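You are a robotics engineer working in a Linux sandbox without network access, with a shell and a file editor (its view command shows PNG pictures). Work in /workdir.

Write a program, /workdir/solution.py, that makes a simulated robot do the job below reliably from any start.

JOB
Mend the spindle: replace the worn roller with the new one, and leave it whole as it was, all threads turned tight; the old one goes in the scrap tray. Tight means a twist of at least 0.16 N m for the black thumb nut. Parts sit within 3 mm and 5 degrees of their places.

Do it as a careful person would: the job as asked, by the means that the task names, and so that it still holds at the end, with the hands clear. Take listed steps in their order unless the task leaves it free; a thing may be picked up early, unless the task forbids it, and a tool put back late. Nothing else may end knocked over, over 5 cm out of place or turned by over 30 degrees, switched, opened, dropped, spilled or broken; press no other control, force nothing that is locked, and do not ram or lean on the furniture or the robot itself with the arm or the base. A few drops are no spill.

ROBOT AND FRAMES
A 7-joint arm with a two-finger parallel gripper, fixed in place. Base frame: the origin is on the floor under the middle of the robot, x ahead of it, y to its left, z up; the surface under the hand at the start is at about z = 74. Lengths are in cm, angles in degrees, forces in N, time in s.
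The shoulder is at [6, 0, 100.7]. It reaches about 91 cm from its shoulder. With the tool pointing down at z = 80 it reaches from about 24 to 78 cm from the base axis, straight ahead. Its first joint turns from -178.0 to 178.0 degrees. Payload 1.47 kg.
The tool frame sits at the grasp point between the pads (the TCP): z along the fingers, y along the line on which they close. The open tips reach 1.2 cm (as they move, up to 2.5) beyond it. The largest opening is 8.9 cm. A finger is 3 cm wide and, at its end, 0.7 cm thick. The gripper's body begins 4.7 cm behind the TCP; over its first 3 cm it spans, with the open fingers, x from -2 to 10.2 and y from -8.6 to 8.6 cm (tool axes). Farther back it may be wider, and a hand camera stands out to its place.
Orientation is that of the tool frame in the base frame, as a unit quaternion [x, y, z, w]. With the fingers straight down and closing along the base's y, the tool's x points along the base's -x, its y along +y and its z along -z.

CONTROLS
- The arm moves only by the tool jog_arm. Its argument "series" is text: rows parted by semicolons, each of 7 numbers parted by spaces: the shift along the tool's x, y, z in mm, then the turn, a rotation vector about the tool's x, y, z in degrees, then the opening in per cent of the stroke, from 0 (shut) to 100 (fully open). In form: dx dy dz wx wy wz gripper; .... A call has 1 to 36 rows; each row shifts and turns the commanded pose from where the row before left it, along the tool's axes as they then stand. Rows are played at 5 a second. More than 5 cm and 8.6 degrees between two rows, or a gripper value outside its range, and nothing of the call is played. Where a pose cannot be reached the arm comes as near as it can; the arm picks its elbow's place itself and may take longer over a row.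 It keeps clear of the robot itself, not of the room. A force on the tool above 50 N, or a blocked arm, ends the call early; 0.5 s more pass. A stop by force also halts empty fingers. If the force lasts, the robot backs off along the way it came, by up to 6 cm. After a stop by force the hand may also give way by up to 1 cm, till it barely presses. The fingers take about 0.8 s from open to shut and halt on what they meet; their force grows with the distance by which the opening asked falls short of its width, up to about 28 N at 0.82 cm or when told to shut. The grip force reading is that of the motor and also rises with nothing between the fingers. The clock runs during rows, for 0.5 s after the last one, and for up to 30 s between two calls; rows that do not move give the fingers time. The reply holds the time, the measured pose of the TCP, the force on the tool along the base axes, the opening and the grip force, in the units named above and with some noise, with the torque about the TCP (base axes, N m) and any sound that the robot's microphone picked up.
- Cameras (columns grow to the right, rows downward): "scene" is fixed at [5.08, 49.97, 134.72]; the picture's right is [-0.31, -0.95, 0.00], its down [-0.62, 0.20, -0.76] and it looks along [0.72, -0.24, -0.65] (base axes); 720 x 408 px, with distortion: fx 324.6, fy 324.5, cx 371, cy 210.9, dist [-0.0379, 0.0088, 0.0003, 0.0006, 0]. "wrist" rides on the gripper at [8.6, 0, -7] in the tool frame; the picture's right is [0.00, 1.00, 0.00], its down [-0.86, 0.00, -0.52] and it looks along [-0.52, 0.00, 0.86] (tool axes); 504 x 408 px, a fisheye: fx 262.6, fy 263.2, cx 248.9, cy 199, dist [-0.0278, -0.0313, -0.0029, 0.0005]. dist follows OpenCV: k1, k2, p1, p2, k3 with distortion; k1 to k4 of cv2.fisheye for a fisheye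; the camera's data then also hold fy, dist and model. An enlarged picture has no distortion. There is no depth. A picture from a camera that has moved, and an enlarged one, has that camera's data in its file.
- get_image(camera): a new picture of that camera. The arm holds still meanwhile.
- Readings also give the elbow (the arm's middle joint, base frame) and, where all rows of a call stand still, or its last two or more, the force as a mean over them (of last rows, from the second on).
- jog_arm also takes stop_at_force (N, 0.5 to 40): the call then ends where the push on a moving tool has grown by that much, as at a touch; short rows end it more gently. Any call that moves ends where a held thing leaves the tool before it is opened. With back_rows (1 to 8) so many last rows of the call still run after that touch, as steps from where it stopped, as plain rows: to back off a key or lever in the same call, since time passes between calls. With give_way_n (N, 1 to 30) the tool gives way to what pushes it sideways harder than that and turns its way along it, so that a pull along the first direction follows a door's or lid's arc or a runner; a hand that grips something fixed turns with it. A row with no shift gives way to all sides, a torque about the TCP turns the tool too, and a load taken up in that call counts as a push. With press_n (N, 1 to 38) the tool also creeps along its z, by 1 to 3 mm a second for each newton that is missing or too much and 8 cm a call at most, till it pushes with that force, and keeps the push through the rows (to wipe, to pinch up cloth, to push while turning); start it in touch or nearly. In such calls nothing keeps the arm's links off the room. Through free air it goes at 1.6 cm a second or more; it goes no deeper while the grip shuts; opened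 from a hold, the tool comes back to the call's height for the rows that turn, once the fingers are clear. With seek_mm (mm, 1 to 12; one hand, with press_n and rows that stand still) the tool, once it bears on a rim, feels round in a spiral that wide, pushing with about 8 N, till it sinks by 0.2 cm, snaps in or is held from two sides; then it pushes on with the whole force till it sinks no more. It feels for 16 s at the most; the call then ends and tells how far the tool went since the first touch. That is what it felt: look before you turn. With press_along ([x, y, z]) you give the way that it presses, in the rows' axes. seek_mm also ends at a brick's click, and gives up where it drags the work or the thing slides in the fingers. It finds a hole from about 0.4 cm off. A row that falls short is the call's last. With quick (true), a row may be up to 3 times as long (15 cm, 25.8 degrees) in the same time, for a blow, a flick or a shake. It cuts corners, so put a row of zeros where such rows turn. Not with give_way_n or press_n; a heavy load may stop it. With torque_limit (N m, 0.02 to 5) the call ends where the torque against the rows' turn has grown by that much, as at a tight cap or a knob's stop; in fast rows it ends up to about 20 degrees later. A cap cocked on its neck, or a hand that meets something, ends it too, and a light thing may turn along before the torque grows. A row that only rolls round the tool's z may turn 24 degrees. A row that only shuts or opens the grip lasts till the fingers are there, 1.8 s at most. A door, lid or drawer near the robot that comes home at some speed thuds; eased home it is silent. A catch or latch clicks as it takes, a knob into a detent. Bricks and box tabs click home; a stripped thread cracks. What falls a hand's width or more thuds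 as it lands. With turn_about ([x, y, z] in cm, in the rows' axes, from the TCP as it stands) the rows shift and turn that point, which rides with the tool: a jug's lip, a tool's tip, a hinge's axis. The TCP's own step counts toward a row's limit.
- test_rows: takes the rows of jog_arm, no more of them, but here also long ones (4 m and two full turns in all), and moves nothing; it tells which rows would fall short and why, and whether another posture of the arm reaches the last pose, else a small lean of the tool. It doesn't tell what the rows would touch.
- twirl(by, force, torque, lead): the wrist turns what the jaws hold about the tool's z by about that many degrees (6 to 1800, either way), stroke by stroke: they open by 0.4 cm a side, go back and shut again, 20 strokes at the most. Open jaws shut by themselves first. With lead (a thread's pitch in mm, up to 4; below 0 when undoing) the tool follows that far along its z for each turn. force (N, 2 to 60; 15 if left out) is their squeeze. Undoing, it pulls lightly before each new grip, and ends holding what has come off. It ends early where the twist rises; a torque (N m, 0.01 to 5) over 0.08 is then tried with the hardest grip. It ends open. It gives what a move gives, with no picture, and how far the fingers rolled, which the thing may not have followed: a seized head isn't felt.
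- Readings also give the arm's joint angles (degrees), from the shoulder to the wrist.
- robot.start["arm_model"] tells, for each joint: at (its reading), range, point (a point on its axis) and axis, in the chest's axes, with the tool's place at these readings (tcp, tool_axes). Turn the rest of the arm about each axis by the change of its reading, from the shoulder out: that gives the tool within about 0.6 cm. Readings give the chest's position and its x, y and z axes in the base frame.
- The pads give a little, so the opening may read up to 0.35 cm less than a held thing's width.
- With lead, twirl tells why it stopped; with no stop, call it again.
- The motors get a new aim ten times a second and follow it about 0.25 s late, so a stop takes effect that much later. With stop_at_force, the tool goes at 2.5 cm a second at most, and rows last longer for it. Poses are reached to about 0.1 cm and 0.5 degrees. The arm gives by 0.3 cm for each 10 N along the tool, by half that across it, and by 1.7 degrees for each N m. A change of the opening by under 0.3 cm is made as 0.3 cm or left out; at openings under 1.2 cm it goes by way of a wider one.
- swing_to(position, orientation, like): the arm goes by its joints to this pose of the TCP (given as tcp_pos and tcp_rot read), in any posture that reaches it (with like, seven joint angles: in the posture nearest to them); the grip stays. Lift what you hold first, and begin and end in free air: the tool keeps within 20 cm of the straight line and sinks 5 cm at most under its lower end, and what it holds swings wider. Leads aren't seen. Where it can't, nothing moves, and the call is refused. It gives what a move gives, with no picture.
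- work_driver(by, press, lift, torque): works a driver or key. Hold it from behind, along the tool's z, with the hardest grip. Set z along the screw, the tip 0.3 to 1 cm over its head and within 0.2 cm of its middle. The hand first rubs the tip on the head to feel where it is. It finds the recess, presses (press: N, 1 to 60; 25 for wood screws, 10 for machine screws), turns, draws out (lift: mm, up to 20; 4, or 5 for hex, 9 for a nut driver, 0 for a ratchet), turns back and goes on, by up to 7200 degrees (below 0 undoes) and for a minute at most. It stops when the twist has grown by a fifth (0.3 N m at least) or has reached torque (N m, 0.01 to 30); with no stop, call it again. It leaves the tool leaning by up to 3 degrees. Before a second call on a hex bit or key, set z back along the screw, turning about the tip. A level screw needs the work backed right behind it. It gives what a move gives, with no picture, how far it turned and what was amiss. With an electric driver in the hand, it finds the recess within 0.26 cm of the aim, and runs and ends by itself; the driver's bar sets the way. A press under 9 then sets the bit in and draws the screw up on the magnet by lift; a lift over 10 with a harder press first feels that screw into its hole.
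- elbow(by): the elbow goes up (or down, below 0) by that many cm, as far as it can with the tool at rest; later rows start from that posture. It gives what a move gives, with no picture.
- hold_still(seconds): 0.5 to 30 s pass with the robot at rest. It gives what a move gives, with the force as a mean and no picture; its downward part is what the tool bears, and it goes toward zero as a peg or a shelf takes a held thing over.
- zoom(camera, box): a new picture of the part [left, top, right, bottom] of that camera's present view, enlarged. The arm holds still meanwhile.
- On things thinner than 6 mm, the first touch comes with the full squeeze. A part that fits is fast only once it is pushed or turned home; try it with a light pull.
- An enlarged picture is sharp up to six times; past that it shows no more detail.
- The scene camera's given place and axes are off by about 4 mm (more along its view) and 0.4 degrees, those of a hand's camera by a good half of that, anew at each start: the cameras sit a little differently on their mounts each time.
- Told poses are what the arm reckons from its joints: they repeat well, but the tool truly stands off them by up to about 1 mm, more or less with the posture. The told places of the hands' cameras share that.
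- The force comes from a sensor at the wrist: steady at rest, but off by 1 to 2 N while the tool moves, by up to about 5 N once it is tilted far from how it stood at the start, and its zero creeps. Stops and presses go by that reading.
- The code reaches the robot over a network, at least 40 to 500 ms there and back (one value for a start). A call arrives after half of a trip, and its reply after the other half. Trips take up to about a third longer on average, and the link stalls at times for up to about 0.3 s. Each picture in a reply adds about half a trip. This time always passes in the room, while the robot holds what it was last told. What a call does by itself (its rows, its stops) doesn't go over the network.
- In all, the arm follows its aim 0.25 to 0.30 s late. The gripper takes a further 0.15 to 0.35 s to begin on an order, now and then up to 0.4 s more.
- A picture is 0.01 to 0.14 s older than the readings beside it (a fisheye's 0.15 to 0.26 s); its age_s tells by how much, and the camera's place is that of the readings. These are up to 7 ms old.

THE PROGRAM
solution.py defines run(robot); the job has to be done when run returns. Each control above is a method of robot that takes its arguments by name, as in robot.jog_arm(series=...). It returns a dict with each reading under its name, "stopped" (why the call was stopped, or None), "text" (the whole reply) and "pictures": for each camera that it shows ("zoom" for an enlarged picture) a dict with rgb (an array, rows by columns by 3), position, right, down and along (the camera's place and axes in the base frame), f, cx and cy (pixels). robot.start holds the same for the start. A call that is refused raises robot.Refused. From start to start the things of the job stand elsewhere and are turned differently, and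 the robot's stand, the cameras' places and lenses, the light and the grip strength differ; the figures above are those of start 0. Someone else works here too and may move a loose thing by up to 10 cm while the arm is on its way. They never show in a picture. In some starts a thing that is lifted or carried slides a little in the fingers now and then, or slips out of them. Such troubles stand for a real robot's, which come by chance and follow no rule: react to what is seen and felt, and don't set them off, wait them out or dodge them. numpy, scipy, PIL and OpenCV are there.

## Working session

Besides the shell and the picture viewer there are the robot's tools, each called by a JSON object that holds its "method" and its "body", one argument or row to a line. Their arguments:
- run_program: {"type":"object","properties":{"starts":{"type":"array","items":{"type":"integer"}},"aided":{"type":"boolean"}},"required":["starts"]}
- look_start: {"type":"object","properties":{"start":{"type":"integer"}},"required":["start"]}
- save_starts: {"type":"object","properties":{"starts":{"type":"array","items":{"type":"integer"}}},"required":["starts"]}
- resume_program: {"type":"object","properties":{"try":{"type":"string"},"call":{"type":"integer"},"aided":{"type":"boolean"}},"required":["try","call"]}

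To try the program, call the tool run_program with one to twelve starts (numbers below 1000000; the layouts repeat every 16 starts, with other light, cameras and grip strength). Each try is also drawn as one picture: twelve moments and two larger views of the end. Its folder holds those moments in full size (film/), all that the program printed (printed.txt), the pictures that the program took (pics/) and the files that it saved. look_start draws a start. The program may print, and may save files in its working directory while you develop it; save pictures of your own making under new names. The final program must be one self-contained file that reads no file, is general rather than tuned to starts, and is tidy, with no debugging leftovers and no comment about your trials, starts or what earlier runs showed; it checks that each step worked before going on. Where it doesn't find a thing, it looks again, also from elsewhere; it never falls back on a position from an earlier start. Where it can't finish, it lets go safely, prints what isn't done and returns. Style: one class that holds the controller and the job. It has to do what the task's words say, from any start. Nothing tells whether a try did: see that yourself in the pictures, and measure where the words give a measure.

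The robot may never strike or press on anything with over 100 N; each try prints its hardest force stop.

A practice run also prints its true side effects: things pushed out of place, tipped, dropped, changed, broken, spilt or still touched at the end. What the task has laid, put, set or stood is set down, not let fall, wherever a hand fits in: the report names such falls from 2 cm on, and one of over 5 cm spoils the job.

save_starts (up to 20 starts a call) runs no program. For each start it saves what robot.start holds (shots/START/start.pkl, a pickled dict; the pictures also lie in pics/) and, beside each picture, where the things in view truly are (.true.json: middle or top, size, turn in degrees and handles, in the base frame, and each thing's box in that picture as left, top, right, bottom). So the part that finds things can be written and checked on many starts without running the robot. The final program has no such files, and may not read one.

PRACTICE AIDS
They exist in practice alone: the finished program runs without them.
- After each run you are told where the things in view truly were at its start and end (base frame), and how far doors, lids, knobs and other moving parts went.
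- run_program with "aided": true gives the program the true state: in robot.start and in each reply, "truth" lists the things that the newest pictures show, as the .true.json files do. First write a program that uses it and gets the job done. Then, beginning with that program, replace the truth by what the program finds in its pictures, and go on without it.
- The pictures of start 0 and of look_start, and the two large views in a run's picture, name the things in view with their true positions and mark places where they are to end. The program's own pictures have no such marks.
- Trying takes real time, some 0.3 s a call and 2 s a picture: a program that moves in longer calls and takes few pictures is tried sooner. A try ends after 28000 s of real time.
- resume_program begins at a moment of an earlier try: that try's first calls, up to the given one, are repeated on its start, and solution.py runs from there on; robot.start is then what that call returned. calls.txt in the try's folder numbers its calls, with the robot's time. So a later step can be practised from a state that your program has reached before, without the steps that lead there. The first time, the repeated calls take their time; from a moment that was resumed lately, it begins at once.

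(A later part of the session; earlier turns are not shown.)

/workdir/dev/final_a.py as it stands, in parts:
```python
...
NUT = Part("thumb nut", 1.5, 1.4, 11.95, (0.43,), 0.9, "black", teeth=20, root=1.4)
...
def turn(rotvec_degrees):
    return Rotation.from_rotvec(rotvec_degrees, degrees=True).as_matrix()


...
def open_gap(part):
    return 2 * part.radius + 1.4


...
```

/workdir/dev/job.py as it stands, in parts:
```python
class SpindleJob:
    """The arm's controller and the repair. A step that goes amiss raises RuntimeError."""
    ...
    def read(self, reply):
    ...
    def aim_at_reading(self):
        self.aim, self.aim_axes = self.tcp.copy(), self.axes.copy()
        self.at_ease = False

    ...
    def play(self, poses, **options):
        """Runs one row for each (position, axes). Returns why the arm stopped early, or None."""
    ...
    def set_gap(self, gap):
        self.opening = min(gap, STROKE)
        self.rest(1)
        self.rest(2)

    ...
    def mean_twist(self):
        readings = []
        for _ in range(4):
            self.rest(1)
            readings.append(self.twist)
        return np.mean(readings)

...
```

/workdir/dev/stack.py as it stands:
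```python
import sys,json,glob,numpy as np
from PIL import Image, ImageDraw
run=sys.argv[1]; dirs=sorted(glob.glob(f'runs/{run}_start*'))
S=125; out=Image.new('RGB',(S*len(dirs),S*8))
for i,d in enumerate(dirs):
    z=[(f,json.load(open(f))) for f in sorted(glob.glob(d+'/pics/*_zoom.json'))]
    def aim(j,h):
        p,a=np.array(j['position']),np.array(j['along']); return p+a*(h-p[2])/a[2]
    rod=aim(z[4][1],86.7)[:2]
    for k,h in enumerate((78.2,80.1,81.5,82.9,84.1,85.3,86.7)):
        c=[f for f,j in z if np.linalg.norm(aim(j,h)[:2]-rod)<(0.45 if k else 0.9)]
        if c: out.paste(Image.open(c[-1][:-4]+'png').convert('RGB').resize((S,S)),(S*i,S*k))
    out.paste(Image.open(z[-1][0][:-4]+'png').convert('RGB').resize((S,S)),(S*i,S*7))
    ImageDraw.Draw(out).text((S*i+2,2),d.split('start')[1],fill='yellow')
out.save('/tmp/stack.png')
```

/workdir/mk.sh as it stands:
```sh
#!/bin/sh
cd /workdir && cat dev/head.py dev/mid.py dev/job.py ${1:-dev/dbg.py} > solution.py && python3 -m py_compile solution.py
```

View /tmp/stack.png

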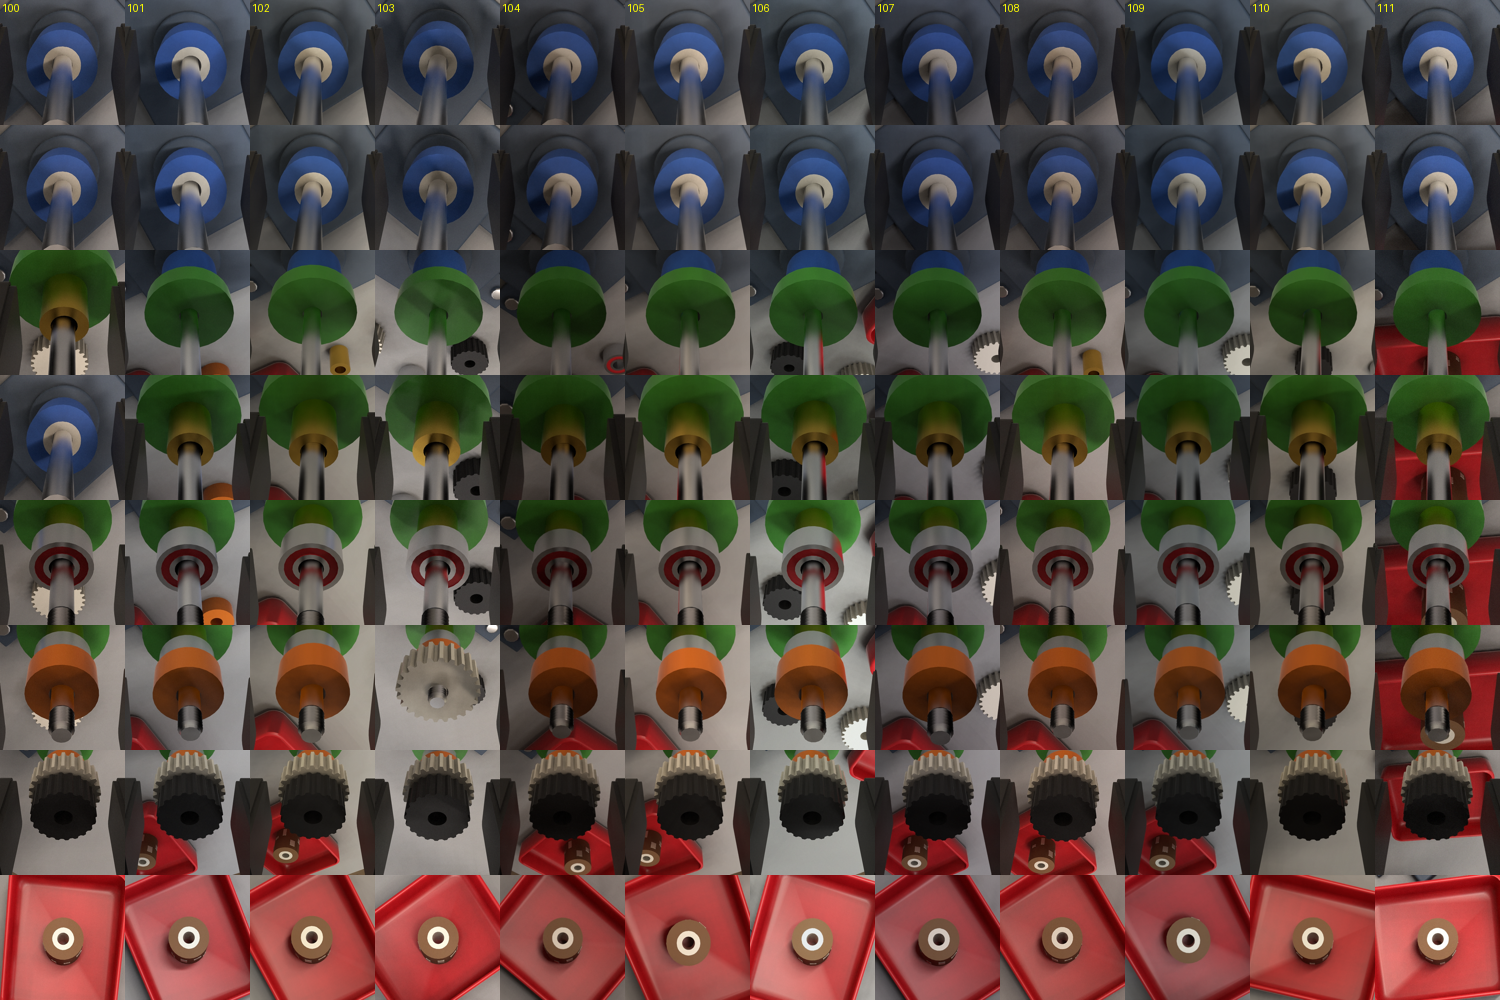

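{"method": "run_program", "body": {
  "starts": [208,209,210,211,1024,1025,1026,1027,5005,7013,9019,31337]
}}

```text
start 208: the program ran to its end; ended at 983 s after 311 calls; force stops 0; side effects: none; picture: runs/032_start208/film.png
truly, at the start (base frame, cm): new roller middle [47.3, 0.4, 75.4], turned -5.0 degrees; green guide wheel middle [56.6, 7.1, 80.1], turned -45.0 degrees; brass sleeve middle [56.6, 7.1, 81.5], turned -45.0 degrees; white drive gear middle [56.6, 7.1, 85.3], turned -45.0 degrees; black thumb nut middle [56.6, 7.1, 86.7], turned -45.0 degrees; worn roller middle [56.6, 7.1, 78.2], turned -45.0 degrees; scrap tray top [38.5, 6.7, 74.4], turned -45.0 degrees
truly, at the end (base frame, cm): new roller middle [56.5, 7.1, 78.2], turned 32.0 degrees; green guide wheel middle [56.6, 7.0, 80.1], turned -45.0 degrees; brass sleeve middle [56.6, 7.1, 81.5], turned -31.0 degrees; white drive gear middle [56.6, 7.0, 85.3], turned -45.0 degrees; black thumb nut middle [56.6, 7.1, 86.7], turned -57.0 degrees; worn roller middle [38.5, 6.8, 75.8], turned -78.0 degrees; scrap tray top [38.6, 6.7, 74.4], turned -45.0 degrees; scrap tray middle [38.6, 6.7, 75.2], turned -45.0 degrees; feed spindle leaflet middle [69.8, 20.4, 87.3], turned -42.0 degrees
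truly, parts that move: teal box inner wall turns from 90 (shut) to 0 (open) degrees: 0 at the start, 0 to 0 on the way, 0 at the end
The spindle is mended.

start 209: the program ran to its end; ended at 998 s after 372 calls; force stops 0; side effects: none; picture: runs/032_start209/film.png
truly, at the start (base frame, cm): new roller middle [64.2, -0.9, 75.4], turned -1.0 degrees; green guide wheel middle [63.6, 21.2, 80.1], turned -45.0 degrees; brass sleeve middle [63.6, 21.2, 81.5], turned -45.0 degrees; ball bearing middle [63.6, 21.2, 82.9], turned -45.0 degrees; orange collar middle [63.6, 21.2, 84.1], turned -45.0 degrees; white drive gear middle [63.6, 21.2, 85.3], turned -45.0 degrees; black thumb nut middle [63.6, 21.2, 86.7], turned -45.0 degrees; worn roller middle [63.6, 21.2, 78.2], turned -45.0 degrees; scrap tray top [45.6, 20.9, 74.4], turned -45.0 degrees; scrap tray middle [45.6, 20.9, 75.2], turned -45.0 degrees
truly, at the end (base frame, cm): new roller middle [63.6, 21.2, 78.2], turned 21.0 degrees; green guide wheel middle [63.7, 21.3, 80.1], turned -46.0 degrees; brass sleeve middle [63.7, 21.2, 81.5], turned -46.0 degrees; ball bearing middle [63.7, 21.2, 82.9], turned -49.0 degrees; orange collar middle [63.7, 21.3, 84.1], turned -46.0 degrees; white drive gear middle [63.7, 21.2, 85.3], turned -46.0 degrees; black thumb nut middle [63.6, 21.2, 86.7], turned -177.0 degrees; worn roller middle [45.5, 21.1, 75.8], turned -112.0 degrees; scrap tray top [45.6, 20.9, 74.4], turned -45.0 degrees; scrap tray middle [45.6, 20.9, 75.2], turned -45.0 degrees; ink cube middle [71.1, -6.0, 74.9], turned -45.0 degrees; feed spindle leaflet middle [81.1, 33.5, 87.3], turned -40.0 degrees
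truly, parts that move: teal box inner wall turns from 90 (shut) to 0 (open) degrees: 0 at the start, 0 to 0 on the way, 0 at the end
The spindle is mended.

start 210: the program ran to its end; ended at 887 s after 311 calls; force stops 0; side effects: none; picture: runs/032_start210/film.png
truly, at the start (base frame, cm): new roller middle [75.1, -5.8, 75.4], turned -127.0 degrees; green guide wheel middle [67.2, 10.6, 80.1], turned -45.0 degrees; brass sleeve middle [67.2, 10.6, 81.5], turned -45.0 degrees; ball bearing middle [67.2, 10.6, 82.9], turned -45.0 degrees; orange collar middle [67.2, 10.6, 84.1], turned -45.0 degrees; white drive gear middle [67.2, 10.6, 85.3], turned -45.0 degrees; black thumb nut middle [67.2, 10.6, 86.7], turned -45.0 degrees; worn roller middle [67.2, 10.6, 78.2], turned -45.0 degrees; scrap tray top [49.1, 10.3, 74.4], turned -45.0 degrees; scrap tray middle [49.1, 10.3, 75.2], turned -45.0 degrees; ink cube middle [74.6, -16.6, 74.9], turned -45.0 degrees
truly, at the end (base frame, cm): new roller middle [67.2, 10.6, 78.2], turned -97.0 degrees; green guide wheel middle [67.2, 10.6, 80.1], turned -46.0 degrees; brass sleeve middle [67.2, 10.6, 81.5], turned -45.0 degrees; ball bearing middle [67.2, 10.7, 82.9], turned -46.0 degrees; orange collar middle [67.2, 10.6, 84.1], turned -45.0 degrees; white drive gear middle [67.2, 10.6, 85.3], turned -45.0 degrees; black thumb nut middle [67.2, 10.6, 86.7], turned 19.0 degrees; worn roller middle [49.1, 10.3, 75.8], turned -101.0 degrees; scrap tray top [49.2, 10.3, 74.4], turned -45.0 degrees; scrap tray middle [49.2, 10.3, 75.2], turned -45.0 degrees; feed spindle leaflet middle [79.6, 23.0, 87.3], turned -45.0 degrees
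truly, parts that move: teal box inner wall turns from 90 (shut) to 0 (open) degrees: 0 at the start, 0 to 0 on the way, 0 at the end
The spindle is mended.

start 211: the program ran to its end; ended at 920 s after 338 calls; force stops 0; side effects: none; picture: runs/032_start211/film.png
truly, at the start (base frame, cm): new roller middle [52.0, -52.5, 75.4], turned 54.0 degrees; green guide wheel middle [65.0, -35.0, 80.1], turned -90.0 degrees; brass sleeve middle [65.0, -35.0, 81.5], turned -90.0 degrees; ball bearing middle [65.0, -35.0, 82.9], turned -90.0 degrees; orange collar middle [65.0, -35.0, 84.1], turned -90.0 degrees; white drive gear middle [65.0, -35.0, 85.3], turned -90.0 degrees; black thumb nut middle [65.0, -35.0, 86.7], turned -90.0 degrees; worn roller middle [65.0, -35.0, 78.2], turned -90.0 degrees; scrap tray top [52.0, -22.5, 74.4], turned -90.0 degrees
truly, at the end (base frame, cm): new roller middle [65.0, -35.0, 78.2], turned 117.0 degrees; green guide wheel middle [65.1, -35.0, 80.1], turned -90.0 degrees; brass sleeve middle [65.0, -35.0, 81.5], turned -90.0 degrees; orange collar middle [65.1, -35.0, 84.1], turned -95.0 degrees; white drive gear middle [65.0, -35.0, 85.3], turned -91.0 degrees; black thumb nut middle [65.0, -35.0, 86.7], turned -102.0 degrees; worn roller middle [52.3, -22.5, 75.8], turned -145.0 degrees; scrap tray top [52.0, -22.5, 74.4], turned -90.0 degrees; scrap tray middle [52.0, -22.5, 75.2], turned -90.0 degrees; feed spindle leaflet middle [84.8, -43.7, 87.3], turned -92.0 degrees
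truly, parts that move: teal box inner wall turns from 90 (shut) to 0 (open) degrees: 0 at the start, 0 to 0 on the way, 0 at the end; door lever turns from 0 (shut) to 40 (open) degrees: -0 at the start, -0 to -0 on the way, -0 at the end
Trying again: the collar is not in the fingers.
The spindle is mended.

start 1024: the program ran to its end; ended at 948 s after 371 calls; force stops 0; side effects: none; picture: runs/032_start1024/film.png
truly, at the start (base frame, cm): new roller middle [47.3, 0.4, 75.4], turned -5.0 degrees; green guide wheel middle [56.6, 7.1, 80.1], turned -45.0 degrees; brass sleeve middle [56.6, 7.1, 81.5], turned -45.0 degrees; white drive gear middle [56.6, 7.1, 85.3], turned -45.0 degrees; black thumb nut middle [56.6, 7.1, 86.7], turned -45.0 degrees; worn roller middle [56.6, 7.1, 78.2], turned -45.0 degrees; scrap tray top [38.5, 6.7, 74.4], turned -45.0 degrees; scrap tray middle [38.5, 6.7, 75.2], turned -45.0 degrees; feed spindle leaflet middle [69.8, 20.4, 87.3], turned -42.0 degrees
truly, at the end (base frame, cm): new roller middle [56.5, 7.0, 78.2], turned -88.0 degrees; green guide wheel middle [56.5, 7.1, 80.1], turned -39.0 degrees; brass sleeve middle [56.6, 7.1, 81.5], turned -29.0 degrees; white drive gear middle [56.6, 7.0, 85.3], turned -30.0 degrees; black thumb nut middle [56.6, 7.1, 86.7], turned -83.0 degrees; worn roller middle [38.5, 6.7, 75.8], turned -86.0 degrees; scrap tray top [38.6, 6.7, 74.4], turned -45.0 degrees; scrap tray middle [38.6, 6.7, 75.2], turned -45.0 degrees; feed spindle leaflet middle [69.8, 20.4, 87.3], turned -42.0 degrees
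The spindle is mended.

start 1025: the program ran to its end; ended at 909 s after 331 calls; force stops 0; side effects: none; picture: runs/032_start1025/film.png
truly, at the start (base frame, cm): new roller middle [64.2, -0.9, 75.4], turned -1.0 degrees; green guide wheel middle [63.6, 21.2, 80.1], turned -45.0 degrees; white drive gear middle [63.6, 21.2, 85.3], turned -45.0 degrees; black thumb nut middle [63.6, 21.2, 86.7], turned -45.0 degrees; worn roller middle [63.6, 21.2, 78.2], turned -45.0 degrees; scrap tray top [45.6, 20.9, 74.4], turned -45.0 degrees; scrap tray middle [45.6, 20.9, 75.2], turned -45.0 degrees
truly, at the end (base frame, cm): new roller middle [63.6, 21.2, 78.2], turned 20.0 degrees; green guide wheel middle [63.7, 21.3, 80.1], turned -46.0 degrees; white drive gear middle [63.7, 21.2, 85.3], turned -46.0 degrees; black thumb nut middle [63.6, 21.2, 86.7], turned -54.0 degrees; worn roller middle [45.7, 21.0, 75.8], turned -113.0 degrees; scrap tray top [45.6, 20.9, 74.4], turned -45.0 degrees; scrap tray middle [45.6, 20.9, 75.2], turned -45.0 degrees; ink cube middle [71.1, -6.0, 74.9], turned -45.0 degrees; feed spindle leaflet middle [81.1, 33.5, 87.3], turned -40.0 degrees
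truly, parts that move: teal box inner wall turns from 90 (shut) to 0 (open) degrees: 0 at the start, 0 to 0 on the way, 0 at the end; teal box right front ear turns from 90 (shut) to 0 (open) degrees: -0 at the start, -0 to -0 on the way, -0 at the end
The spindle is mended.

start 1026: the program ran to its end; ended at 1066 s after 376 calls; force stops 0; side effects: none; picture: runs/032_start1026/film.png
truly, at the start (base frame, cm): new roller middle [75.1, -5.8, 75.4], turned -127.0 degrees; green guide wheel middle [67.2, 10.6, 80.1], turned -45.0 degrees; brass sleeve middle [67.2, 10.6, 81.5], turned -45.0 degrees; ball bearing middle [67.2, 10.6, 82.9], turned -45.0 degrees; orange collar middle [67.2, 10.6, 84.1], turned -45.0 degrees; white drive gear middle [67.2, 10.6, 85.3], turned -45.0 degrees; black thumb nut middle [67.2, 10.6, 86.7], turned -45.0 degrees; worn roller middle [67.2, 10.6, 78.2], turned -45.0 degrees; scrap tray top [49.1, 10.3, 74.4], turned -45.0 degrees; scrap tray middle [49.1, 10.3, 75.2], turned -45.0 degrees
truly, at the end (base frame, cm): new roller middle [67.2, 10.6, 78.2], turned -98.0 degrees; green guide wheel middle [67.2, 10.6, 80.1], turned -46.0 degrees; brass sleeve middle [67.2, 10.6, 81.5], turned -60.0 degrees; white drive gear middle [67.2, 10.6, 85.3], turned -45.0 degrees; black thumb nut middle [67.2, 10.6, 86.7], turned -44.0 degrees; worn roller middle [49.2, 10.4, 75.8], turned -101.0 degrees; scrap tray top [49.2, 10.3, 74.4], turned -45.0 degrees; scrap tray middle [49.2, 10.3, 75.2], turned -45.0 degrees; feed spindle leaflet middle [79.6, 23.0, 87.3], turned -45.0 degrees
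truly, parts that move: teal box inner wall turns from 90 (shut) to 0 (open) degrees: 0 at the start, 0 to 0 on the way, 0 at the end
The spindle is mended.

start 1027: the program ran to its end; ended at 988 s after 389 calls; force stops 0; side effects: none; picture: runs/032_start1027/film.png
truly, at the start (base frame, cm): new roller middle [52.0, -52.5, 75.4], turned 54.0 degrees; green guide wheel middle [65.0, -35.0, 80.1], turned -90.0 degrees; white drive gear middle [65.0, -35.0, 85.3], turned -90.0 degrees; black thumb nut middle [65.0, -35.0, 86.7], turned -90.0 degrees; worn roller middle [65.0, -35.0, 78.2], turned -90.0 degrees; scrap tray top [52.0, -22.5, 74.4], turned -90.0 degrees
truly, at the end (base frame, cm): new roller middle [65.0, -35.0, 78.2], turned 117.0 degrees; green guide wheel middle [65.0, -35.0, 80.1], turned -91.0 degrees; white drive gear middle [65.0, -35.0, 85.3], turned -98.0 degrees; black thumb nut middle [65.0, -35.0, 86.7], turned 93.0 degrees; worn roller middle [52.1, -22.5, 75.8], turned -145.0 degrees; scrap tray top [52.0, -22.5, 74.4], turned -90.0 degrees; scrap tray middle [52.0, -22.5, 75.2], turned -90.0 degrees; feed spindle leaflet middle [84.8, -43.7, 87.3], turned -92.0 degrees
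truly, parts that move: teal box inner wall turns from 90 (shut) to 0 (open) degrees: 0 at the start, 0 to 0 on the way, 0 at the end; teal box right front ear turns from 90 (shut) to 0 (open) degrees: -0 at the start, -0 to -0 on the way, -0 at the end; teal box wall top turns from 90 (shut) to 0 (open) degrees: -0 at the start, -0 to -0 on the way, -0 at the end; door lever turns from 0 (shut) to 40 (open) degrees: -0 at the start, -0 to -0 on the way, -0 at the end
Trying again: the drive gear is no longer where it was.
The spindle is mended.

start 5005: the program ran to its end; ended at 917 s after 365 calls; force stops 0; side effects: none; picture: runs/032_start5005/film.png
truly, at the start (base frame, cm): new roller middle [68.1, -2.6, 75.4], turned -134.0 degrees; green guide wheel middle [60.1, 10.6, 80.1], turned -45.0 degrees; brass sleeve middle [60.1, 10.6, 81.5], turned -45.0 degrees; ball bearing middle [60.1, 10.6, 82.9], turned -45.0 degrees; orange collar middle [60.1, 10.6, 84.1], turned -45.0 degrees; white drive gear middle [60.1, 10.6, 85.3], turned -45.0 degrees; black thumb nut middle [60.1, 10.6, 86.7], turned -45.0 degrees; worn roller middle [60.1, 10.6, 78.2], turned -45.0 degrees; scrap tray top [42.1, 10.3, 74.4], turned -45.0 degrees; scrap tray middle [42.1, 10.3, 75.2], turned -45.0 degrees
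truly, at the end (base frame, cm): new roller middle [60.1, 10.6, 78.2], turned -120.0 degrees; green guide wheel middle [60.1, 10.6, 80.1], turned -46.0 degrees; brass sleeve middle [60.2, 10.6, 81.5], turned -45.0 degrees; ball bearing middle [60.1, 10.6, 82.9], turned -45.0 degrees; orange collar middle [60.1, 10.6, 84.1], turned -45.0 degrees; white drive gear middle [60.1, 10.6, 85.3], turned -45.0 degrees; black thumb nut middle [60.1, 10.6, 86.7], turned 103.0 degrees; worn roller middle [42.1, 10.5, 75.8], turned -100.0 degrees; scrap tray top [42.1, 10.3, 74.4], turned -45.0 degrees; scrap tray middle [42.1, 10.3, 75.2], turned -45.0 degrees; feed spindle leaflet middle [76.6, 25.0, 87.3], turned -41.0 degrees
The spindle is mended.

start 7013: the program ran to its end; ended at 905 s after 320 calls; force stops 0; side effects: none; picture: runs/032_start7013/film.png
truly, at the start (base frame, cm): new roller middle [62.8, 10.7, 75.4], turned -118.0 degrees; green guide wheel middle [67.2, 17.7, 80.1], turned -45.0 degrees; brass sleeve middle [67.2, 17.7, 81.5], turned -45.0 degrees; ball bearing middle [67.2, 17.7, 82.9], turned -45.0 degrees; white drive gear middle [67.2, 17.7, 85.3], turned -45.0 degrees; black thumb nut middle [67.2, 17.7, 86.7], turned -45.0 degrees; worn roller middle [67.2, 17.7, 78.2], turned -45.0 degrees; scrap tray top [49.1, 17.3, 74.4], turned -45.0 degrees; scrap tray middle [49.1, 17.3, 75.2], turned -45.0 degrees
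truly, at the end (base frame, cm): new roller middle [67.1, 17.6, 78.2], turned -113.0 degrees; green guide wheel middle [67.2, 17.6, 80.1], turned -46.0 degrees; brass sleeve middle [67.2, 17.7, 81.5], turned -47.0 degrees; orange collar middle [67.2, 17.6, 84.1], turned -45.0 degrees; white drive gear middle [67.2, 17.7, 85.3], turned -46.0 degrees; black thumb nut middle [67.2, 17.7, 86.7], turned -56.0 degrees; worn roller middle [49.2, 17.5, 75.8], turned -99.0 degrees; scrap tray top [49.1, 17.3, 74.4], turned -45.0 degrees; scrap tray middle [49.1, 17.3, 75.2], turned -45.0 degrees; feed spindle leaflet middle [80.3, 30.0, 87.3], turned -46.0 degrees; ink cube middle [74.6, -9.5, 74.9], turned -45.0 degrees
truly, parts that move: teal box inner wall turns from 90 (shut) to 0 (open) degrees: 0 at the start, 0 to 0 on the way, 0 at the end
The spindle is mended.

start 9019: the program ran to its end; ended at 876 s after 326 calls; force stops 0; side effects: none; picture: runs/032_start9019/film.png
truly, at the start (base frame, cm): new roller middle [59.5, 21.3, 75.4], turned 11.0 degrees; green guide wheel middle [74.2, 10.6, 80.1], turned -45.0 degrees; brass sleeve middle [74.2, 10.6, 81.5], turned -45.0 degrees; white drive gear middle [74.2, 10.6, 85.3], turned -45.0 degrees; black thumb nut middle [74.2, 10.6, 86.7], turned -45.0 degrees; worn roller middle [74.2, 10.6, 78.2], turned -45.0 degrees; scrap tray top [56.2, 10.3, 74.4], turned -45.0 degrees; scrap tray middle [56.2, 10.3, 75.2], turned -45.0 degrees
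truly, at the end (base frame, cm): new roller middle [74.3, 10.6, 78.2], turned -47.0 degrees; green guide wheel middle [74.3, 10.6, 80.1], turned -60.0 degrees; white drive gear middle [74.3, 10.6, 85.3], turned -45.0 degrees; black thumb nut middle [74.2, 10.6, 86.7], turned -60.0 degrees; worn roller middle [56.2, 10.4, 75.8], turned -87.0 degrees; scrap tray top [56.2, 10.3, 74.4], turned -45.0 degrees; scrap tray middle [56.2, 10.3, 75.2], turned -45.0 degrees; feed spindle leaflet middle [86.9, 21.9, 87.3], turned -50.0 degrees
truly, parts that move: teal box inner wall turns from 90 (shut) to 0 (open) degrees: 0 at the start, 0 to 0 on the way, 0 at the end
The spindle is mended.

start 31337: the program ran to its end; ended at 963 s after 310 calls; force stops 0; side effects: none; picture: runs/032_start31337/film.png
truly, at the start (base frame, cm): new roller middle [46.2, 5.2, 75.4], turned 93.0 degrees; green guide wheel middle [56.6, 14.1, 80.1], turned -45.0 degrees; brass sleeve middle [56.6, 14.1, 81.5], turned -45.0 degrees; ball bearing middle [56.6, 14.1, 82.9], turned -45.0 degrees; orange collar middle [56.6, 14.1, 84.1], turned -45.0 degrees; white drive gear middle [56.6, 14.1, 85.3], turned -45.0 degrees; black thumb nut middle [56.6, 14.1, 86.7], turned -45.0 degrees; worn roller middle [56.6, 14.1, 78.2], turned -45.0 degrees; scrap tray top [38.5, 13.8, 74.4], turned -45.0 degrees
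truly, at the end (base frame, cm): new roller middle [56.6, 14.1, 78.2], turned 176.0 degrees; green guide wheel middle [56.6, 14.1, 80.1], turned -45.0 degrees; brass sleeve middle [56.5, 14.2, 81.5], turned -46.0 degrees; ball bearing middle [56.6, 14.2, 82.9], turned -46.0 degrees; orange collar middle [56.6, 14.1, 84.1], turned -58.0 degrees; white drive gear middle [56.6, 14.1, 85.3], turned -45.0 degrees; black thumb nut middle [56.6, 14.1, 86.7], turned -55.0 degrees; worn roller middle [38.5, 13.7, 75.8], turned -98.0 degrees; scrap tray top [38.6, 13.8, 74.4], turned -45.0 degrees; scrap tray middle [38.6, 13.8, 75.2], turned -45.0 degrees; feed spindle leaflet middle [70.1, 25.1, 87.3], turned -44.0 degrees; ink cube middle [64.0, -13.1, 74.9], turned -45.0 degrees
The spindle is mended.
```

```bash
cd /workdir && python3 dev/stack.py 032; for s in 209 5005 1027 211 1026; do echo $s; grep -n "twirl" runs/032_start$s/calls.txt | tr '\n' '|'; tail -1 runs/032_start$s/calls.txt; done; cat > dev/x10.py <<'EOF'


def run(robot):
    j = SpindleJob.__new__(SpindleJob); j.robot = robot; j.held = None
    j.read(robot.start); j.aim_at_reading(); j.opening = open_gap(NUT); j.shoulder = np.array([6, 0, 100.7])
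    print('at', j.tcp, 'gap', j.gap)
    slack = j.mean_twist(); j.set_gap(0)
    out = []
    for _ in range(22):
        j.play([(j.aim, j.aim_axes @ turn([0, 0, -1.5]))] * 2); out.append(round(float(j.mean_twist() - slack), 2))
    print('undoing', out)
EOF
for s in 209 5005 1027; do tail -12 runs/032_start$s/calls.txt | tr '\n' '|'; echo; done
```

```text
209
34:34 133.0 s twirl|35:35 196.1 s twirl|36:36 214.7 s twirl|287:287 832.0 s twirl|288:288 885.5 s twirl|289:289 898.8 s twirl|372 997.7 s jog_arm
5005
34:34 127.4 s twirl|35:35 187.4 s twirl|280:280 764.0 s twirl|281:281 817.1 s twirl|282:282 829.7 s twirl|365 916.7 s jog_arm
1027
34:34 130.6 s twirl|35:35 193.8 s twirl|36:36 211.7 s twirl|295:295 829.6 s twirl|296:296 890.5 s twirl|389 987.5 s jog_arm
211
34:34 137.7 s twirl|35:35 204.2 s twirl|36:36 213.1 s twirl|299:299 817.3 s twirl|300:300 877.5 s twirl|338 920.3 s jog_arm
1026
34:34 141.3 s twirl|35:35 205.1 s twirl|36:36 223.8 s twirl|287:287 886.1 s twirl|288:288 946.4 s twirl|376 1066.2 s jog_arm
361 980.6 s jog_arm|362 981.6 s jog_arm|363 982.7 s jog_arm|364 983.7 s jog_arm|365 985.2 s jog_arm|366 986.4 s jog_arm|367 988.2 s jog_arm|368 991.9 s jog_arm|369 992.1 s get_image|370 994.1 s jog_arm|371 994.4 s zoom|372 997.7 s jog_arm|
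354 901.2 s jog_arm|355 902.2 s jog_arm|356 903.1 s jog_arm|357 903.9 s jog_arm|358 905.2 s jog_arm|359 906.3 s jog_arm|360 908.0 s jog_arm|361 911.5 s jog_arm|362 911.6 s get_image|363 913.5 s jog_arm|364 913.6 s zoom|365 916.7 s jog_arm|
378 971.8 s jog_arm|379 972.7 s jog_arm|380 973.6 s jog_arm|381 974.5 s jog_arm|382 975.8 s jog_arm|383 976.9 s jog_arm|384 978.6 s jog_arm|385 982.1 s jog_arm|386 982.3 s get_image|387 984.1 s jog_arm|388 984.3 s zoom|389 987.5 s jog_arm|
```

View /tmp/stack.png

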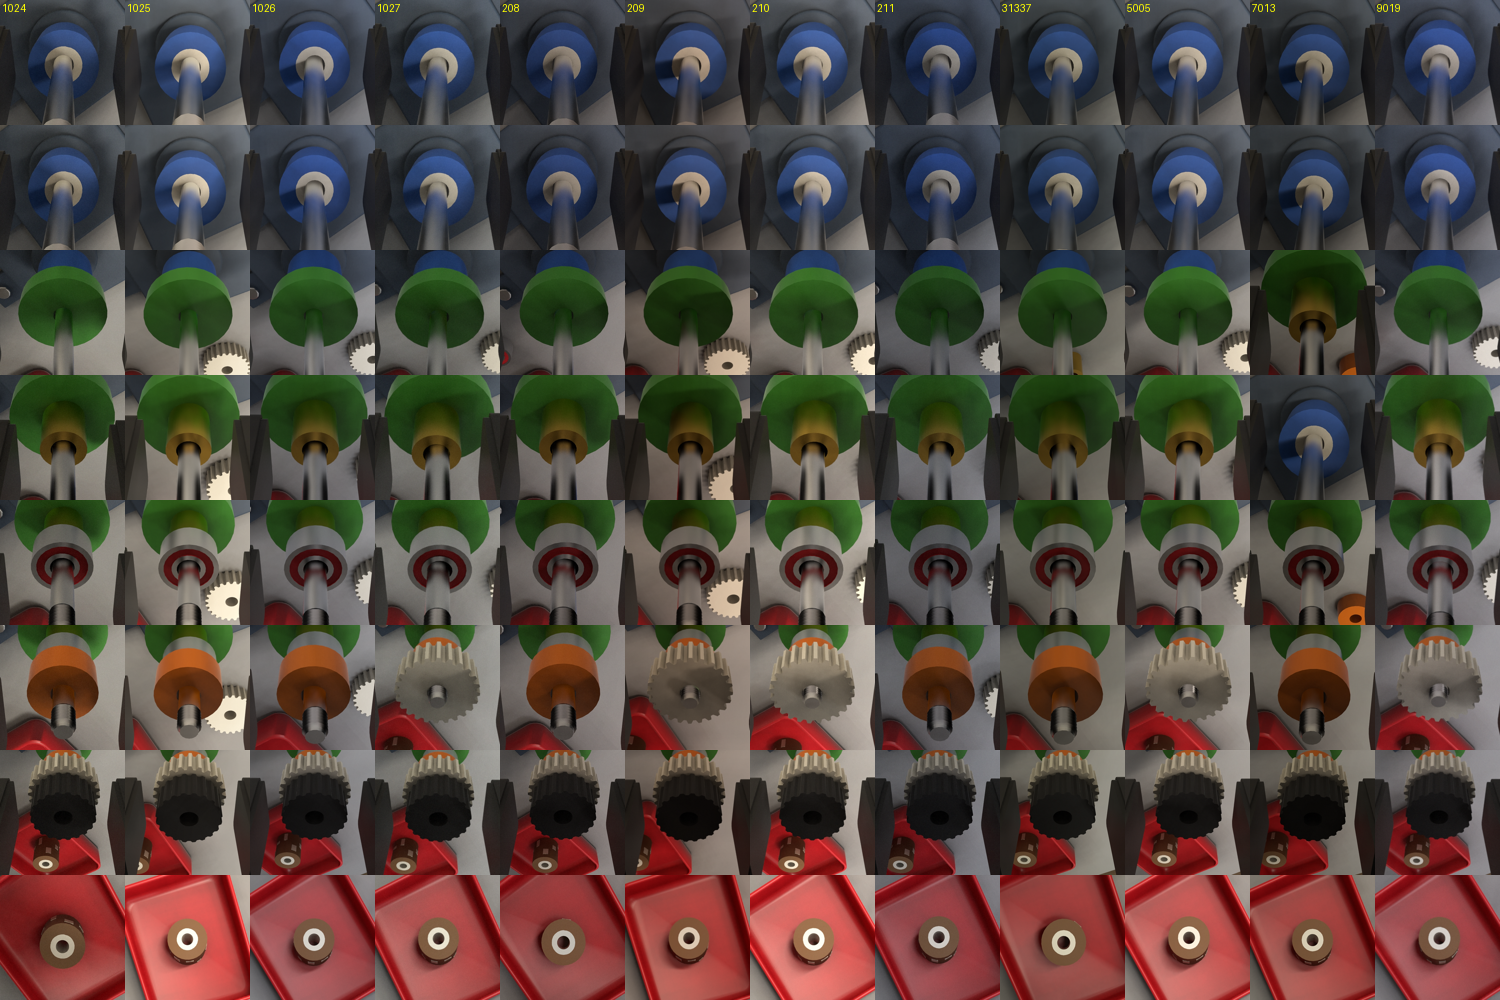

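```bash
cd /workdir && cat > dev/x10.py <<'EOF'


def run(robot):
    j = SpindleJob.__new__(SpindleJob); j.robot = robot; j.held = None
    j.read(robot.start); j.aim_at_reading(); j.opening = open_gap(NUT); j.shoulder = np.array([6, 0, 100.7])
    print('at', j.tcp, 'gap', j.gap)
    slack = j.mean_twist(); j.set_gap(0)
    out = []
    for _ in range(14):
        j.play([(j.aim, j.aim_axes @ turn([0, 0, 1.0]))] * 2); out.append(round(float(j.mean_twist() - slack), 2))
        if out[-1] > 0.22: break
    print('on, 1 deg steps', out)
    out = []
    for _ in range(24):
        j.play([(j.aim, j.aim_axes @ turn([0, 0, -1.5]))] * 2); out.append(round(float(j.mean_twist() - slack), 2))
    print('undoing, 1.5 deg steps', out)
EOF
./mk.sh dev/x10.py
```

```text
(no output)
```

{"method": "resume_program", "body": {
  "try": "032_start5005",
  "call": 359
}}

```text
start 5005: the program ran to its end; ended at 1029 s after 131 calls; force stops 0; side effects: feed nut is still touched; picture: runs/033_start5005/film.png
truly, at the start (base frame, cm): new roller middle [68.1, -2.6, 75.4], turned -134.0 degrees; green guide wheel middle [60.1, 10.6, 80.1], turned -45.0 degrees; brass sleeve middle [60.1, 10.6, 81.5], turned -45.0 degrees; ball bearing middle [60.1, 10.6, 82.9], turned -45.0 degrees; orange collar middle [60.1, 10.6, 84.1], turned -45.0 degrees; white drive gear middle [60.1, 10.6, 85.3], turned -45.0 degrees; black thumb nut middle [60.1, 10.6, 86.7], turned -45.0 degrees; worn roller middle [60.1, 10.6, 78.2], turned -45.0 degrees; scrap tray top [42.1, 10.3, 74.4], turned -45.0 degrees; scrap tray middle [42.1, 10.3, 75.2], turned -45.0 degrees
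truly, at the end (base frame, cm): new roller middle [60.1, 10.6, 78.2], turned -120.0 degrees; green guide wheel middle [60.1, 10.6, 80.1], turned -46.0 degrees; brass sleeve middle [60.2, 10.6, 81.5], turned -45.0 degrees; ball bearing middle [60.1, 10.6, 82.9], turned -45.0 degrees; orange collar middle [60.1, 10.6, 84.1], turned -45.0 degrees; white drive gear middle [60.1, 10.6, 85.3], turned -45.0 degrees; black thumb nut middle [60.1, 10.6, 86.7], turned 135.0 degrees; worn roller middle [42.1, 10.5, 75.8], turned -100.0 degrees; scrap tray top [42.1, 10.3, 74.4], turned -45.0 degrees; feed spindle leaflet middle [76.6, 25.0, 87.3], turned -41.0 degrees; scrap tray middle [42.1, 10.3, 75.2], turned -45.0 degrees; ribbon middle [73.9, -10.3, 74.9], turned -45.0 degrees; ink cube middle [67.5, -16.6, 74.9], turned -45.0 degrees; sticker pack middle [84.1, -6.4, 74.8], turned -45.0 degrees; yellow roll middle [79.9, -16.3, 75.1], turned -45.0 degrees; hello stamp middle [73.2, -22.3, 75.0], turned -45.0 degrees
at [59.99 10.57 88.62] gap 4.37
on, 1 deg steps [0.43]
undoing, 1.5 deg steps [-0.17, -0.14, -0.18, -0.18, -0.18, -0.22, -0.19, -0.23, -0.22, -0.18, -0.19, -0.17, -0.12, -0.04, -0.13, -0.1, -0.09, -0.07, -0.05, -0.03, -0.01, -0.01, -0.03, -0.01]
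```

{"method": "resume_program", "body": {
  "try": "032_start209",
  "call": 366
}}

```text
start 209: the program ran to its end; ended at 1134 s after 136 calls; force stops 0; side effects: feed nut is still touched; picture: runs/034_start209/film.png
truly, at the start (base frame, cm): new roller middle [64.2, -0.9, 75.4], turned -1.0 degrees; green guide wheel middle [63.6, 21.2, 80.1], turned -45.0 degrees; brass sleeve middle [63.6, 21.2, 81.5], turned -45.0 degrees; ball bearing middle [63.6, 21.2, 82.9], turned -45.0 degrees; orange collar middle [63.6, 21.2, 84.1], turned -45.0 degrees; white drive gear middle [63.6, 21.2, 85.3], turned -45.0 degrees; black thumb nut middle [63.6, 21.2, 86.7], turned -45.0 degrees; worn roller middle [63.6, 21.2, 78.2], turned -45.0 degrees; scrap tray top [45.6, 20.9, 74.4], turned -45.0 degrees; scrap tray middle [45.6, 20.9, 75.2], turned -45.0 degrees
truly, at the end (base frame, cm): new roller middle [63.6, 21.2, 78.2], turned 21.0 degrees; green guide wheel middle [63.7, 21.3, 80.1], turned -46.0 degrees; brass sleeve middle [63.7, 21.2, 81.5], turned -46.0 degrees; ball bearing middle [63.7, 21.2, 82.9], turned -49.0 degrees; orange collar middle [63.7, 21.3, 84.1], turned -46.0 degrees; white drive gear middle [63.7, 21.2, 85.3], turned -46.0 degrees; black thumb nut middle [63.6, 21.2, 86.7], turned -144.0 degrees; worn roller middle [45.5, 21.1, 75.8], turned -112.0 degrees; scrap tray top [45.6, 20.9, 74.4], turned -45.0 degrees; feed spindle leaflet middle [81.1, 33.5, 87.3], turned -40.0 degrees; scrap tray middle [45.6, 20.9, 75.2], turned -45.0 degrees; ribbon middle [77.4, 0.4, 74.9], turned -45.0 degrees; ink cube middle [71.1, -6.0, 74.9], turned -45.0 degrees; sticker pack middle [87.7, 4.2, 74.8], turned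 -45.0 degrees; yellow roll middle [83.4, -5.7, 75.1], turned -45.0 degrees; hello stamp middle [76.7, -11.7, 75.0], turned -45.0 degrees
truly, parts that move: teal box inner wall turns from 90 (shut) to 0 (open) degrees: 0 at the start, 0 to 0 on the way, 0 at the end
at [63.63 21.29 88.59] gap 4.36
on, 1 deg steps [0.2, 0.46]
undoing, 1.5 deg steps [0.01, -0.13, -0.18, -0.18, -0.21, -0.23, -0.23, -0.23, -0.22, -0.21, -0.2, -0.17, -0.16, -0.15, -0.13, -0.11, -0.09, -0.09, -0.06, -0.05, -0.04, -0.02, -0.02, -0.03]
```

{"method": "resume_program", "body": {
  "try": "032_start1027",
  "call": 383
}}

```text
start 1027: the program ran to its end; ended at 1102 s after 131 calls; force stops 0; side effects: feed nut is still touched; picture: runs/035_start1027/film.png
truly, at the start (base frame, cm): new roller middle [52.0, -52.5, 75.4], turned 54.0 degrees; green guide wheel middle [65.0, -35.0, 80.1], turned -90.0 degrees; white drive gear middle [65.0, -35.0, 85.3], turned -90.0 degrees; black thumb nut middle [65.0, -35.0, 86.7], turned -90.0 degrees; worn roller middle [65.0, -35.0, 78.2], turned -90.0 degrees; scrap tray top [52.0, -22.5, 74.4], turned -90.0 degrees
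truly, at the end (base frame, cm): new roller middle [65.0, -35.0, 78.2], turned 117.0 degrees; green guide wheel middle [65.0, -35.0, 80.1], turned -91.0 degrees; brass sleeve middle [65.0, -34.9, 81.5], turned -90.0 degrees; ball bearing middle [65.0, -35.0, 82.9], turned -90.0 degrees; orange collar middle [65.1, -35.0, 84.1], turned -75.0 degrees; white drive gear middle [65.0, -35.0, 85.3], turned -98.0 degrees; black thumb nut middle [65.0, -35.0, 86.7], turned 127.0 degrees; worn roller middle [52.1, -22.5, 75.8], turned -145.0 degrees; scrap tray top [52.0, -22.5, 74.4], turned -90.0 degrees; feed spindle leaflet middle [84.8, -43.7, 87.3], turned -92.0 degrees; scrap tray middle [52.0, -22.5, 75.2], turned -90.0 degrees; ribbon middle [60.0, -59.5, 74.9], turned -90.0 degrees; ink cube middle [51.0, -59.5, 74.9], turned -90.0 degrees; sticker pack middle [70.0, -64.0, 74.8], turned -90.0 degrees; yellow roll middle [60.0, -68.0, 75.1], turned -90.0 degrees; hello stamp middle [51.0, -67.5, 75.0], turned -90.0 degrees
truly, parts that move: teal box inner wall turns from 90 (shut) to 0 (open) degrees: 0 at the start, 0 to 0 on the way, 0 at the end; teal box right front ear turns from 90 (shut) to 0 (open) degrees: -0 at the start, -0 to -0 on the way, -0 at the end; teal box wall top turns from 90 (shut) to 0 (open) degrees: -0 at the start, -0 to -0 on the way, -0 at the end; teal box front wall turns from 90 (shut) to 0 (open) degrees: -0 at the start, -0 to -0 on the way, -0 at the end; door lever turns from 0 (shut) to 40 (open) degrees: -0 at the start, -0 to -0 on the way, -0 at the end
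at [ 65.05 -34.94  88.65] gap 4.36
on, 1 deg steps [0.32]
undoing, 1.5 deg steps [-0.21, -0.14, -0.24, -0.27, -0.28, -0.25, -0.22, -0.21, -0.21, -0.18, -0.17, -0.15, -0.14, -0.13, -0.12, -0.1, -0.08, -0.02, -0.03, 0.01, -0.02, -0.01, -0.01, -0.02]
```

```bash
cd /workdir && cp dev/final_a.py solution.py && md5sum solution.py
```

```text
39a25e54f220dc772b285b8683e6c407  solution.py
```

```bash
cd /workdir && ls runs/032_start211/pics | grep png | tr '\n' ' '; echo; grep -h "Trying" runs/030_*/printed.txt runs/032_*/printed.txt; python3 - <<'EOF'
import glob,json,numpy as np
from PIL import Image, ImageDraw
d='runs/032_start211/pics/'
fs=[f for f in sorted(glob.glob(d+'*.png')) if 66<=int(f.split('/')[-1][:3])<=100 or 225<=int(f.split('/')[-1][:3])<=285]
S=200; out=Image.new('RGB',(S*7,S*((len(fs)+6)//7)))
for i,f in enumerate(fs):
    out.paste(Image.open(f).convert('RGB').resize((S,S)),(S*(i%7),S*(i//7))); ImageDraw.Draw(out).text((S*(i%7)+2,S*(i//7)+2),f.split('/')[-1],fill='yellow')
out.save('/tmp/o.png')
EOF
```

```text
000_scene.png 000_wrist.png 004_wrist.png 006_zoom.png 009_zoom.png 012_zoom.png 014_zoom.png 026_zoom.png 030_wrist.png 032_wrist.png 034_wrist.png 037_zoom.png 042_zoom.png 056_wrist.png 063_zoom.png 068_zoom.png 076_wrist.png 082_zoom.png 087_zoom.png 097_zoom.png 100_zoom.png 108_wrist.png 115_zoom.png 119_zoom.png 127_wrist.png 133_zoom.png 138_zoom.png 146_wrist.png 152_zoom.png 157_zoom.png 164_wrist.png 171_zoom.png 175_zoom.png 183_wrist.png 189_zoom.png 193_wrist.png 195_zoom.png 197_zoom.png 200_zoom.png 205_zoom.png 214_zoom.png 217_zoom.png 220_zoom.png 226_zoom.png 232_zoom.png 240_zoom.png 243_zoom.png 246_zoom.png 251_zoom.png 259_zoom.png 262_zoom.png 265_zoom.png 270_zoom.png 278_zoom.png 281_zoom.png 284_zoom.png 289_zoom.png 297_zoom.png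 300_zoom.png 303_zoom.png 308_zoom.png 316_zoom.png 319_zoom.png 322_zoom.png 327_zoom.png 338_zoom.png 342_zoom.png 371_wrist.png 373_zoom.png 
Trying again: the drive gear is no longer where it was.
Trying again: the drive gear is no longer where it was.
Trying again: the new roller is no longer where it was.
Trying again: the fingers met something at the worn roller.
Trying again: the drive gear is no longer where it was.
Trying again: the collar is not in the fingers.
```

View /tmp/o.png

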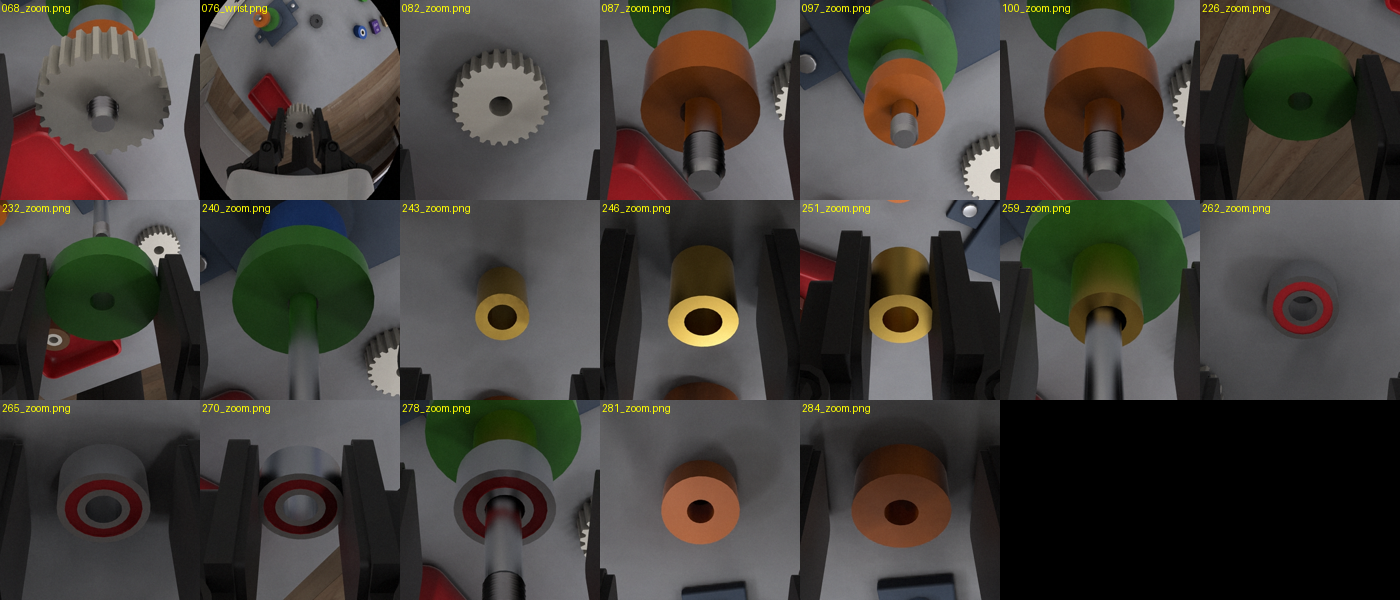

